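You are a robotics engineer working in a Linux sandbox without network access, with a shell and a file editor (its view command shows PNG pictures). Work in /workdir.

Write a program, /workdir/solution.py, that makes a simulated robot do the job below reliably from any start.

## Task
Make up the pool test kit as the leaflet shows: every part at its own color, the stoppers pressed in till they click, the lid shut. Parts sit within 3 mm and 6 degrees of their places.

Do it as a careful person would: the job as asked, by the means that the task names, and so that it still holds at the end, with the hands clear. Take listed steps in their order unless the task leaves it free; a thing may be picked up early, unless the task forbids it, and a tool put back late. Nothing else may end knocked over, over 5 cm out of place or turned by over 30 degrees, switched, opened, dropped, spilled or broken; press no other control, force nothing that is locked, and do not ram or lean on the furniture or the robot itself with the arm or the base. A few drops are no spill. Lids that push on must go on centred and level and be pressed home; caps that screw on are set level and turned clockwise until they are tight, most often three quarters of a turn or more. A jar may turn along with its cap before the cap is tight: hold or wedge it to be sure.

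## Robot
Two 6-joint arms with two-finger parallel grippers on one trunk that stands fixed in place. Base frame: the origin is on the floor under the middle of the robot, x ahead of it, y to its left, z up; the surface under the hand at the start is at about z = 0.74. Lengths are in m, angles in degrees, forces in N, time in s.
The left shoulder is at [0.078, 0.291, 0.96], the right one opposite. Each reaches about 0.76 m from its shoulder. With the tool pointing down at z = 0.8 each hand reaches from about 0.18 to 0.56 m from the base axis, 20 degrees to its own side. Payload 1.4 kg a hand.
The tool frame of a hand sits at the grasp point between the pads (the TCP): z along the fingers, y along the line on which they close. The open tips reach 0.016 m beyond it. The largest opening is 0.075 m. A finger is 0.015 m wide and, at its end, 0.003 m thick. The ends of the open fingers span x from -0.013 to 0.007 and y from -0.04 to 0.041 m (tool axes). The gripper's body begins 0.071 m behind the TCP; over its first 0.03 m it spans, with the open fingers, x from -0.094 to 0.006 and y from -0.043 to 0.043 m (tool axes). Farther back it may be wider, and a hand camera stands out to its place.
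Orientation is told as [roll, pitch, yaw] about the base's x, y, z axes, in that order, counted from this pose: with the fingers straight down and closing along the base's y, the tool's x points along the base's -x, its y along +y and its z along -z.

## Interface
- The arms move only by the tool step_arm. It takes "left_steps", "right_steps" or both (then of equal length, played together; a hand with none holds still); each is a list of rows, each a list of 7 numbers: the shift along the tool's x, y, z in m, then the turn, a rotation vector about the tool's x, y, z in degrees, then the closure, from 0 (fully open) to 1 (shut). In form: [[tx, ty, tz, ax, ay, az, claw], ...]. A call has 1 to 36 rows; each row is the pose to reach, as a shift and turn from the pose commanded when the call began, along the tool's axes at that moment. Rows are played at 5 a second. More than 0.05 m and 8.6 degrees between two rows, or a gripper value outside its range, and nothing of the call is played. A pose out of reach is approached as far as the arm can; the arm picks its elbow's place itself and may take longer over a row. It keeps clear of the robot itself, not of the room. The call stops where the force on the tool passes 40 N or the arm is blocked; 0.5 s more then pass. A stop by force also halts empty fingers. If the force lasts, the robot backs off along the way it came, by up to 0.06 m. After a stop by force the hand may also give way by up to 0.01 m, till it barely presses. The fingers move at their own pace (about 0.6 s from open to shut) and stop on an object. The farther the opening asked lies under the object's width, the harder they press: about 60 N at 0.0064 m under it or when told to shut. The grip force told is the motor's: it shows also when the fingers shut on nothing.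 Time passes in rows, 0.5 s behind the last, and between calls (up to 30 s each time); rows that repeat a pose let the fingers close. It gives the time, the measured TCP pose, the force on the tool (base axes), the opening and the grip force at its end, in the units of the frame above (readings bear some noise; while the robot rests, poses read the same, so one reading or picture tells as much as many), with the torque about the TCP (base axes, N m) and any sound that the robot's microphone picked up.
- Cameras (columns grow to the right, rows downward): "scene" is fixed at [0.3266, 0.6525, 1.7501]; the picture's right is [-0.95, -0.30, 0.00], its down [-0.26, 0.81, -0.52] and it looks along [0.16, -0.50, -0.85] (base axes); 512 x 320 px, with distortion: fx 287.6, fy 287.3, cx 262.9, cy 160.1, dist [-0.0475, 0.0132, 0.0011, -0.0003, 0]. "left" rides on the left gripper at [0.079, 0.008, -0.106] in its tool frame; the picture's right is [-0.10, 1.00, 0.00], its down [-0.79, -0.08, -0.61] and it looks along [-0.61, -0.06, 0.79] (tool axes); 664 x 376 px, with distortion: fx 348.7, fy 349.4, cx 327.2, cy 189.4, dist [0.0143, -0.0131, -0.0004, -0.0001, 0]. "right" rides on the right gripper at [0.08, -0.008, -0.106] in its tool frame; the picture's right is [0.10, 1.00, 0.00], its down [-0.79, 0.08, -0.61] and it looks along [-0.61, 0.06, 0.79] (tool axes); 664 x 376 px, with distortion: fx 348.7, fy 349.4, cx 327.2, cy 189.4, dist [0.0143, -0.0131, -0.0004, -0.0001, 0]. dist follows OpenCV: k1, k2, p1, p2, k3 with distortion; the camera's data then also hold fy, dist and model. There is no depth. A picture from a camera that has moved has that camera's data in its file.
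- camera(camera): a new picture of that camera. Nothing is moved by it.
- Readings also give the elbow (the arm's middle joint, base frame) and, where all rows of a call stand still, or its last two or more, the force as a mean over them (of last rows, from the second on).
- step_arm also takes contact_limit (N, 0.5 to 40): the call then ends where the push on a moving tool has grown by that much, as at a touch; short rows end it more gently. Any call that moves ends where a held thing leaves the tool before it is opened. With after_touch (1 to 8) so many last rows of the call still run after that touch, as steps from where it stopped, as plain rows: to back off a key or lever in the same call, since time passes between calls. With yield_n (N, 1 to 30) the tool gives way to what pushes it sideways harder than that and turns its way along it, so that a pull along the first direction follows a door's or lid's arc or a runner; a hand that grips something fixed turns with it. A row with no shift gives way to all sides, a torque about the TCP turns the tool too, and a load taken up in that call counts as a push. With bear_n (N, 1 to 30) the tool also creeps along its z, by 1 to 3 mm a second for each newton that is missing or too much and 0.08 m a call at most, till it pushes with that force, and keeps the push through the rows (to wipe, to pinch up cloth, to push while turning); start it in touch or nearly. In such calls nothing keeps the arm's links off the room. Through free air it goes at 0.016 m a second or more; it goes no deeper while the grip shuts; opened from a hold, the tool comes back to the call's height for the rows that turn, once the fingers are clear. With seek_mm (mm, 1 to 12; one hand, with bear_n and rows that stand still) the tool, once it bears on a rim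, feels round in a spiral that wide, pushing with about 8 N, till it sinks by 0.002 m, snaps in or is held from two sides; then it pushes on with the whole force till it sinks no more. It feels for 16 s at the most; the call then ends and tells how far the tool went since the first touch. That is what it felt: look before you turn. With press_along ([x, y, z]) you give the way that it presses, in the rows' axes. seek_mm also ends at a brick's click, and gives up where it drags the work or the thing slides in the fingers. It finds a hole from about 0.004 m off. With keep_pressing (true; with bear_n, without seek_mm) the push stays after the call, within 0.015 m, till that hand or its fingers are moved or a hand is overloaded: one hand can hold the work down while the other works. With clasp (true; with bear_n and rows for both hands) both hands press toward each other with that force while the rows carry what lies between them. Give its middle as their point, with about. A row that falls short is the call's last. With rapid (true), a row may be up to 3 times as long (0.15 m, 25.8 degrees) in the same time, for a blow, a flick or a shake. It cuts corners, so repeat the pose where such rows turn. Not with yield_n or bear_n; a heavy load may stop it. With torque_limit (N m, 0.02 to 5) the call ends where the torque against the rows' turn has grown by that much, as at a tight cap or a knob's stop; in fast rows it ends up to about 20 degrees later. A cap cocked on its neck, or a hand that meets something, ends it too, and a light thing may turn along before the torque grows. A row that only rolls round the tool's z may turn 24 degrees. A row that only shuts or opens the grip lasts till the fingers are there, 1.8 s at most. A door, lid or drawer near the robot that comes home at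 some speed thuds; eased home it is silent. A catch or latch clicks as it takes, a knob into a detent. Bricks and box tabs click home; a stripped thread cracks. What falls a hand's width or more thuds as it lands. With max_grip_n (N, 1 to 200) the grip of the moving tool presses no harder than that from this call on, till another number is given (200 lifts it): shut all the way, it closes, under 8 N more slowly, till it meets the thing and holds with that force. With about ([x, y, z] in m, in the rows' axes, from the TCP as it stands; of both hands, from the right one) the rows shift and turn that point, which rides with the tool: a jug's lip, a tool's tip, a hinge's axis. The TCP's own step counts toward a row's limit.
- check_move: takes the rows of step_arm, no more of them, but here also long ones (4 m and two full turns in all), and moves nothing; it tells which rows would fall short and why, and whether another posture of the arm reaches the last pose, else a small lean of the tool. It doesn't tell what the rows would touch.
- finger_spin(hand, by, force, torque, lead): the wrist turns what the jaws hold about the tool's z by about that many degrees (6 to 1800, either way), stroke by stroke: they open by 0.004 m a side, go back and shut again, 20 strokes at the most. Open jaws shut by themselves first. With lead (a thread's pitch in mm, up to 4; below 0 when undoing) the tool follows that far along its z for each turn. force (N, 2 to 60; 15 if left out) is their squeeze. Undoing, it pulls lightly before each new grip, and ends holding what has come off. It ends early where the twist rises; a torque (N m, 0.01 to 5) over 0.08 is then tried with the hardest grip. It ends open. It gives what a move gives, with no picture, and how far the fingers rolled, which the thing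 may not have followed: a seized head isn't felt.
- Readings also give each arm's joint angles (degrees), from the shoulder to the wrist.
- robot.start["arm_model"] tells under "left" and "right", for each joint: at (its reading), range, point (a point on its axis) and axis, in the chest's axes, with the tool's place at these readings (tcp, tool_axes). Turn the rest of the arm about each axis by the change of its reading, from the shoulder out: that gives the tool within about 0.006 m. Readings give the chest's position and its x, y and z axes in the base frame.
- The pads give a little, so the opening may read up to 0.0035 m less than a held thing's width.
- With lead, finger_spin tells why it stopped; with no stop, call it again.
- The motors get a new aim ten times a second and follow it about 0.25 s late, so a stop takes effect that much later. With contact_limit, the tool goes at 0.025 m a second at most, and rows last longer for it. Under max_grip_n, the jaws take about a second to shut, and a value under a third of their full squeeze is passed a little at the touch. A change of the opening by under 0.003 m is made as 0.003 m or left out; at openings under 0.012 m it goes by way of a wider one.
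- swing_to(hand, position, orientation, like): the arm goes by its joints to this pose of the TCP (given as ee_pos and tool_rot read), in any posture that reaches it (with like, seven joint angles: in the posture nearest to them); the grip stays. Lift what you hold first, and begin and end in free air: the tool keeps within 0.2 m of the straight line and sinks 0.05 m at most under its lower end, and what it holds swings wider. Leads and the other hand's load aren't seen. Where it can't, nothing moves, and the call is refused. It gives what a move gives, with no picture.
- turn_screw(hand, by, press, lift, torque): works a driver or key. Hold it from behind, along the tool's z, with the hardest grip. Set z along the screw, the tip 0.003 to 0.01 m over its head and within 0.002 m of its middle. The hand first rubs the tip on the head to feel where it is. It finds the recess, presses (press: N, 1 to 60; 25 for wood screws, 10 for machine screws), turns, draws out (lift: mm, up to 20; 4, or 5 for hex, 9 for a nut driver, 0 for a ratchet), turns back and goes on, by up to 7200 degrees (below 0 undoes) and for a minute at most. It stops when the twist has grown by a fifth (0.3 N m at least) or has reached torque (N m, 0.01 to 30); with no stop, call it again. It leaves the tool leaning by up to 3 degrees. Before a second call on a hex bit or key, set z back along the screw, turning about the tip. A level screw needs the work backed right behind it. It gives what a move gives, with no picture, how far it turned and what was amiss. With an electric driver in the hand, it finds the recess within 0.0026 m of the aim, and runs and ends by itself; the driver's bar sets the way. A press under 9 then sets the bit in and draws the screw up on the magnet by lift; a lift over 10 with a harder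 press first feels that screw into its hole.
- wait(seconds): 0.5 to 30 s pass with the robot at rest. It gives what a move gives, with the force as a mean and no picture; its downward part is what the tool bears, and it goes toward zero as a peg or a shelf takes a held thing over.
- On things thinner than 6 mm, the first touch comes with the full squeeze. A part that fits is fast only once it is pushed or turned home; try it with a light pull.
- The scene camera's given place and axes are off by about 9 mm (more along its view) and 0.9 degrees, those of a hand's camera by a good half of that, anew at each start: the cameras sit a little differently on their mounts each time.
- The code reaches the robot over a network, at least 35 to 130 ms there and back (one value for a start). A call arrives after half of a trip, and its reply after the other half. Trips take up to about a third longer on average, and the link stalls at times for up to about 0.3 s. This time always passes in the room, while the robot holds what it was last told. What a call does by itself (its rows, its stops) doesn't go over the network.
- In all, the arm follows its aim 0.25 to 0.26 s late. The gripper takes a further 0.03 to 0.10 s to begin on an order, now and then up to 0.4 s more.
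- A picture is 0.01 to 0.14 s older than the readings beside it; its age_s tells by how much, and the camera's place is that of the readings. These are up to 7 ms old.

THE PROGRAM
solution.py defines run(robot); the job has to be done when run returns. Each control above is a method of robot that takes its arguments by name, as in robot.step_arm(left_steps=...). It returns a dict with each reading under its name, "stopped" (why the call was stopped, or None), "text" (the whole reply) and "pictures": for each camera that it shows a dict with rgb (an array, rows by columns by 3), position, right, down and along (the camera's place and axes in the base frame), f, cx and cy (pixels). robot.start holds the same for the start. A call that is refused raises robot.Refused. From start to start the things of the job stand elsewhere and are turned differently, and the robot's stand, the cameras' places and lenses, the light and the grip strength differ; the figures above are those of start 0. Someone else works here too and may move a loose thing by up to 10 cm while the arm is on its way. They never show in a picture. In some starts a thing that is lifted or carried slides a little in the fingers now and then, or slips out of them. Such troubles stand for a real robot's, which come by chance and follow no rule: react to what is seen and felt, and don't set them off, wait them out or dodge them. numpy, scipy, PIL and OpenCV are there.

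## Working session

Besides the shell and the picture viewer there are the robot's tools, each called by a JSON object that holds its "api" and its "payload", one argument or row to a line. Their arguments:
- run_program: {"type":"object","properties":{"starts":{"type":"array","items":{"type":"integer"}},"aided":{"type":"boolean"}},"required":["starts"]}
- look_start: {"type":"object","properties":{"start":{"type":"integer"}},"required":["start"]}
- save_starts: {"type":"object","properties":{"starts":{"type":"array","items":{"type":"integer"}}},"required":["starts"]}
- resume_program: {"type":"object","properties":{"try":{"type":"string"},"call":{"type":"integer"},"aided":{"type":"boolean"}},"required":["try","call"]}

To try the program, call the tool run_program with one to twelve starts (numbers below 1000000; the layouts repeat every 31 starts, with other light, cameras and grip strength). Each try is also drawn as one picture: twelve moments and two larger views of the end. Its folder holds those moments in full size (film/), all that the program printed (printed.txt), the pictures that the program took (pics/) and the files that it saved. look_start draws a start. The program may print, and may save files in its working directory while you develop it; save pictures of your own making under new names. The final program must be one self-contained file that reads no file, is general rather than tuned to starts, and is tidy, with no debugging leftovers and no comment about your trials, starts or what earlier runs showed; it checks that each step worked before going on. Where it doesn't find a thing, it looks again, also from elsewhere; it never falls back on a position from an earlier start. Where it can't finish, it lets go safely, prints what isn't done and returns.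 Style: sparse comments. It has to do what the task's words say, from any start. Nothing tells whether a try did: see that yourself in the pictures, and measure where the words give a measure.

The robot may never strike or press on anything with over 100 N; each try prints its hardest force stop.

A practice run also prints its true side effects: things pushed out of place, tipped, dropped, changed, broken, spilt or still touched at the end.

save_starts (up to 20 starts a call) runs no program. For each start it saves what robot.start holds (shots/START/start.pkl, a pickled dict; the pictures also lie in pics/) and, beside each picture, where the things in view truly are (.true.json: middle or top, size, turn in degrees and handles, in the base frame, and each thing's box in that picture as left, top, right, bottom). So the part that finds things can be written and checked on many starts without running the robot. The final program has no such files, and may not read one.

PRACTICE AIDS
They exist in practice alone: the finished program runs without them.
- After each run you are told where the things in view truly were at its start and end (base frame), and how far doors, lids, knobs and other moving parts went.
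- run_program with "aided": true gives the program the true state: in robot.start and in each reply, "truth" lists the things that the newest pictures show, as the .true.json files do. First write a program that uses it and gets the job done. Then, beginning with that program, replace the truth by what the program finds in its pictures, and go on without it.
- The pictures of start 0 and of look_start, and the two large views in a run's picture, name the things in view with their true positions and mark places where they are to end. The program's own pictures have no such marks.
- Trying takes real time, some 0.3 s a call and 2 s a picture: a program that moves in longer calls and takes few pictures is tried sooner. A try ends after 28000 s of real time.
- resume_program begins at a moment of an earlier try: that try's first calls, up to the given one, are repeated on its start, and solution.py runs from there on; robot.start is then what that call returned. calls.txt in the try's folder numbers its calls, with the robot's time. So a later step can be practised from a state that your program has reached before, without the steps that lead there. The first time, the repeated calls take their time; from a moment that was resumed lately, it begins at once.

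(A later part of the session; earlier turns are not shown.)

View /workdir/v/f.png

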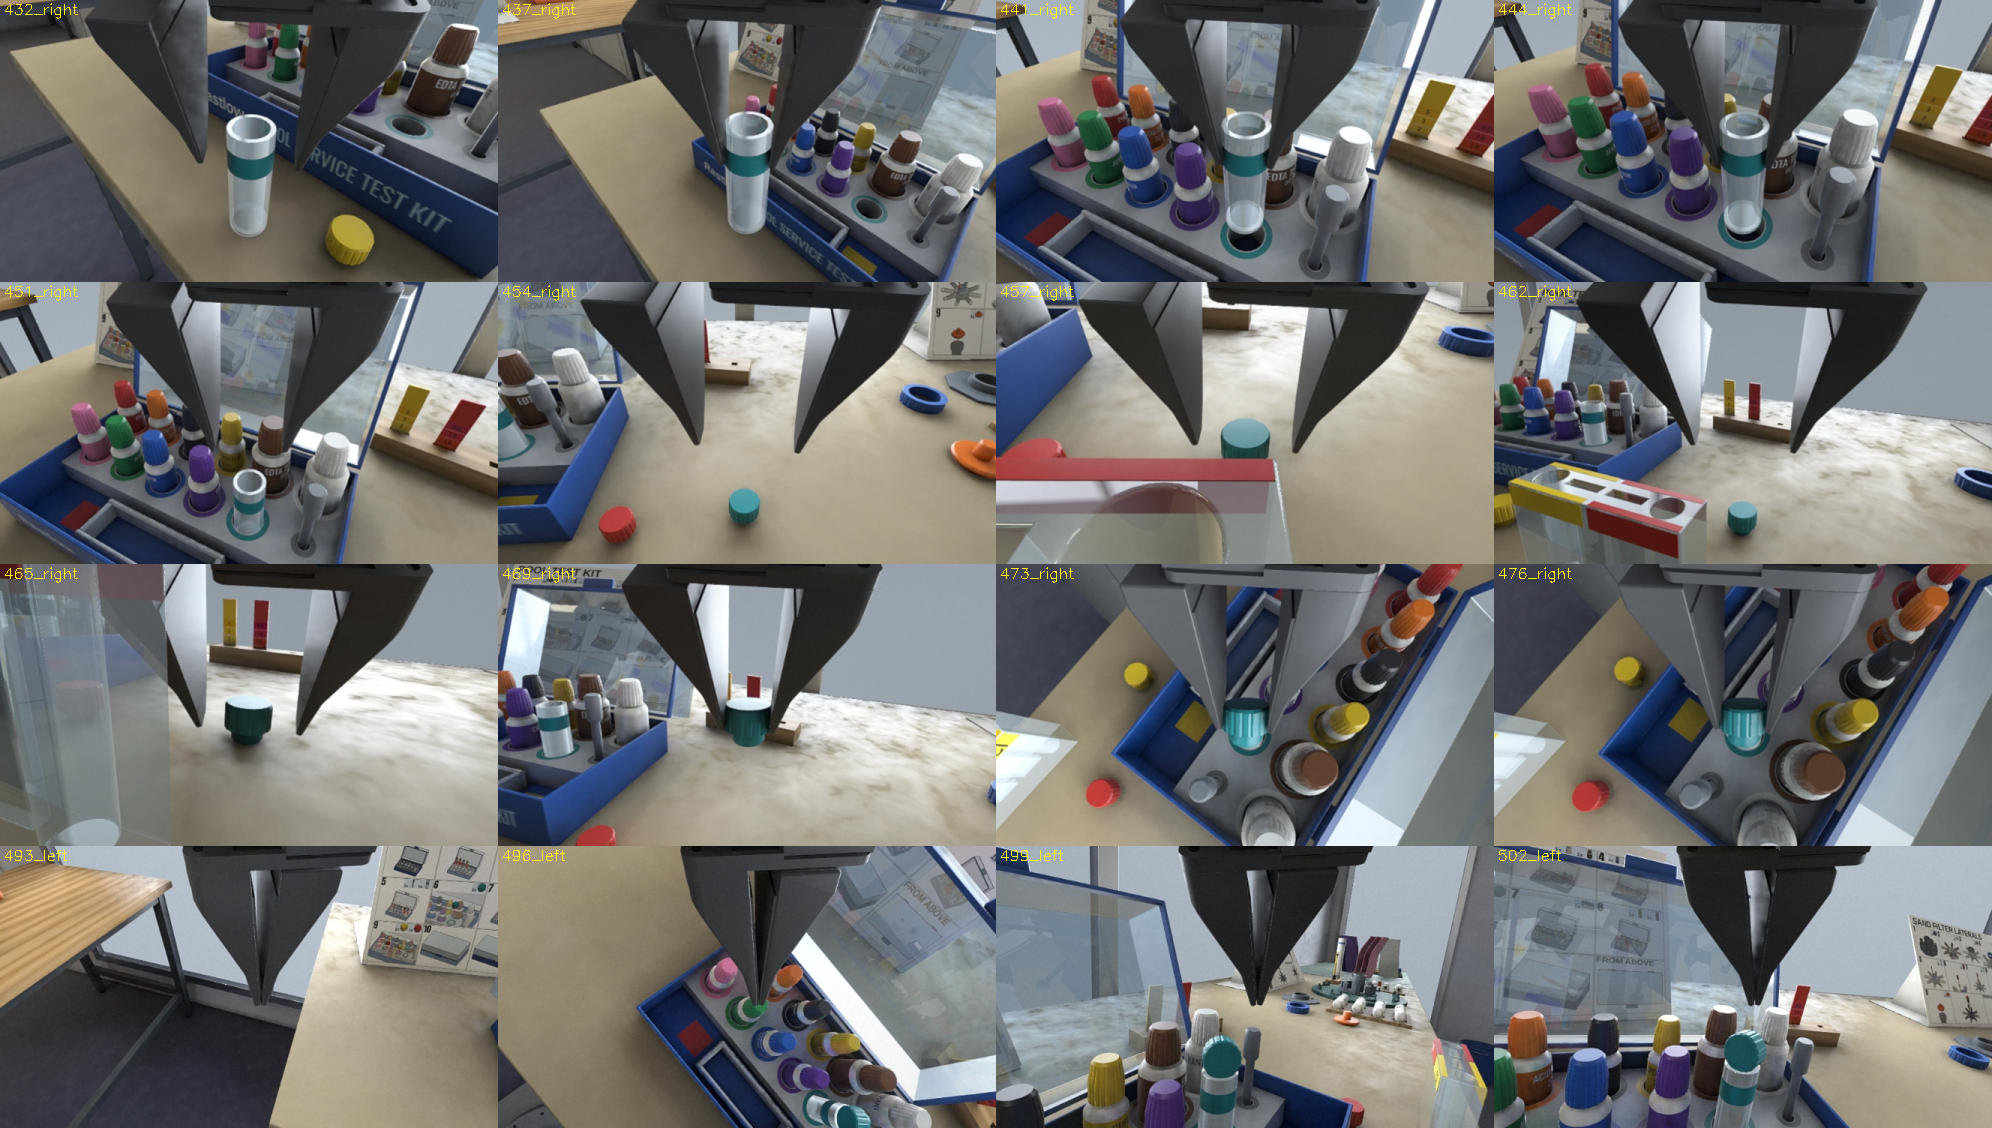

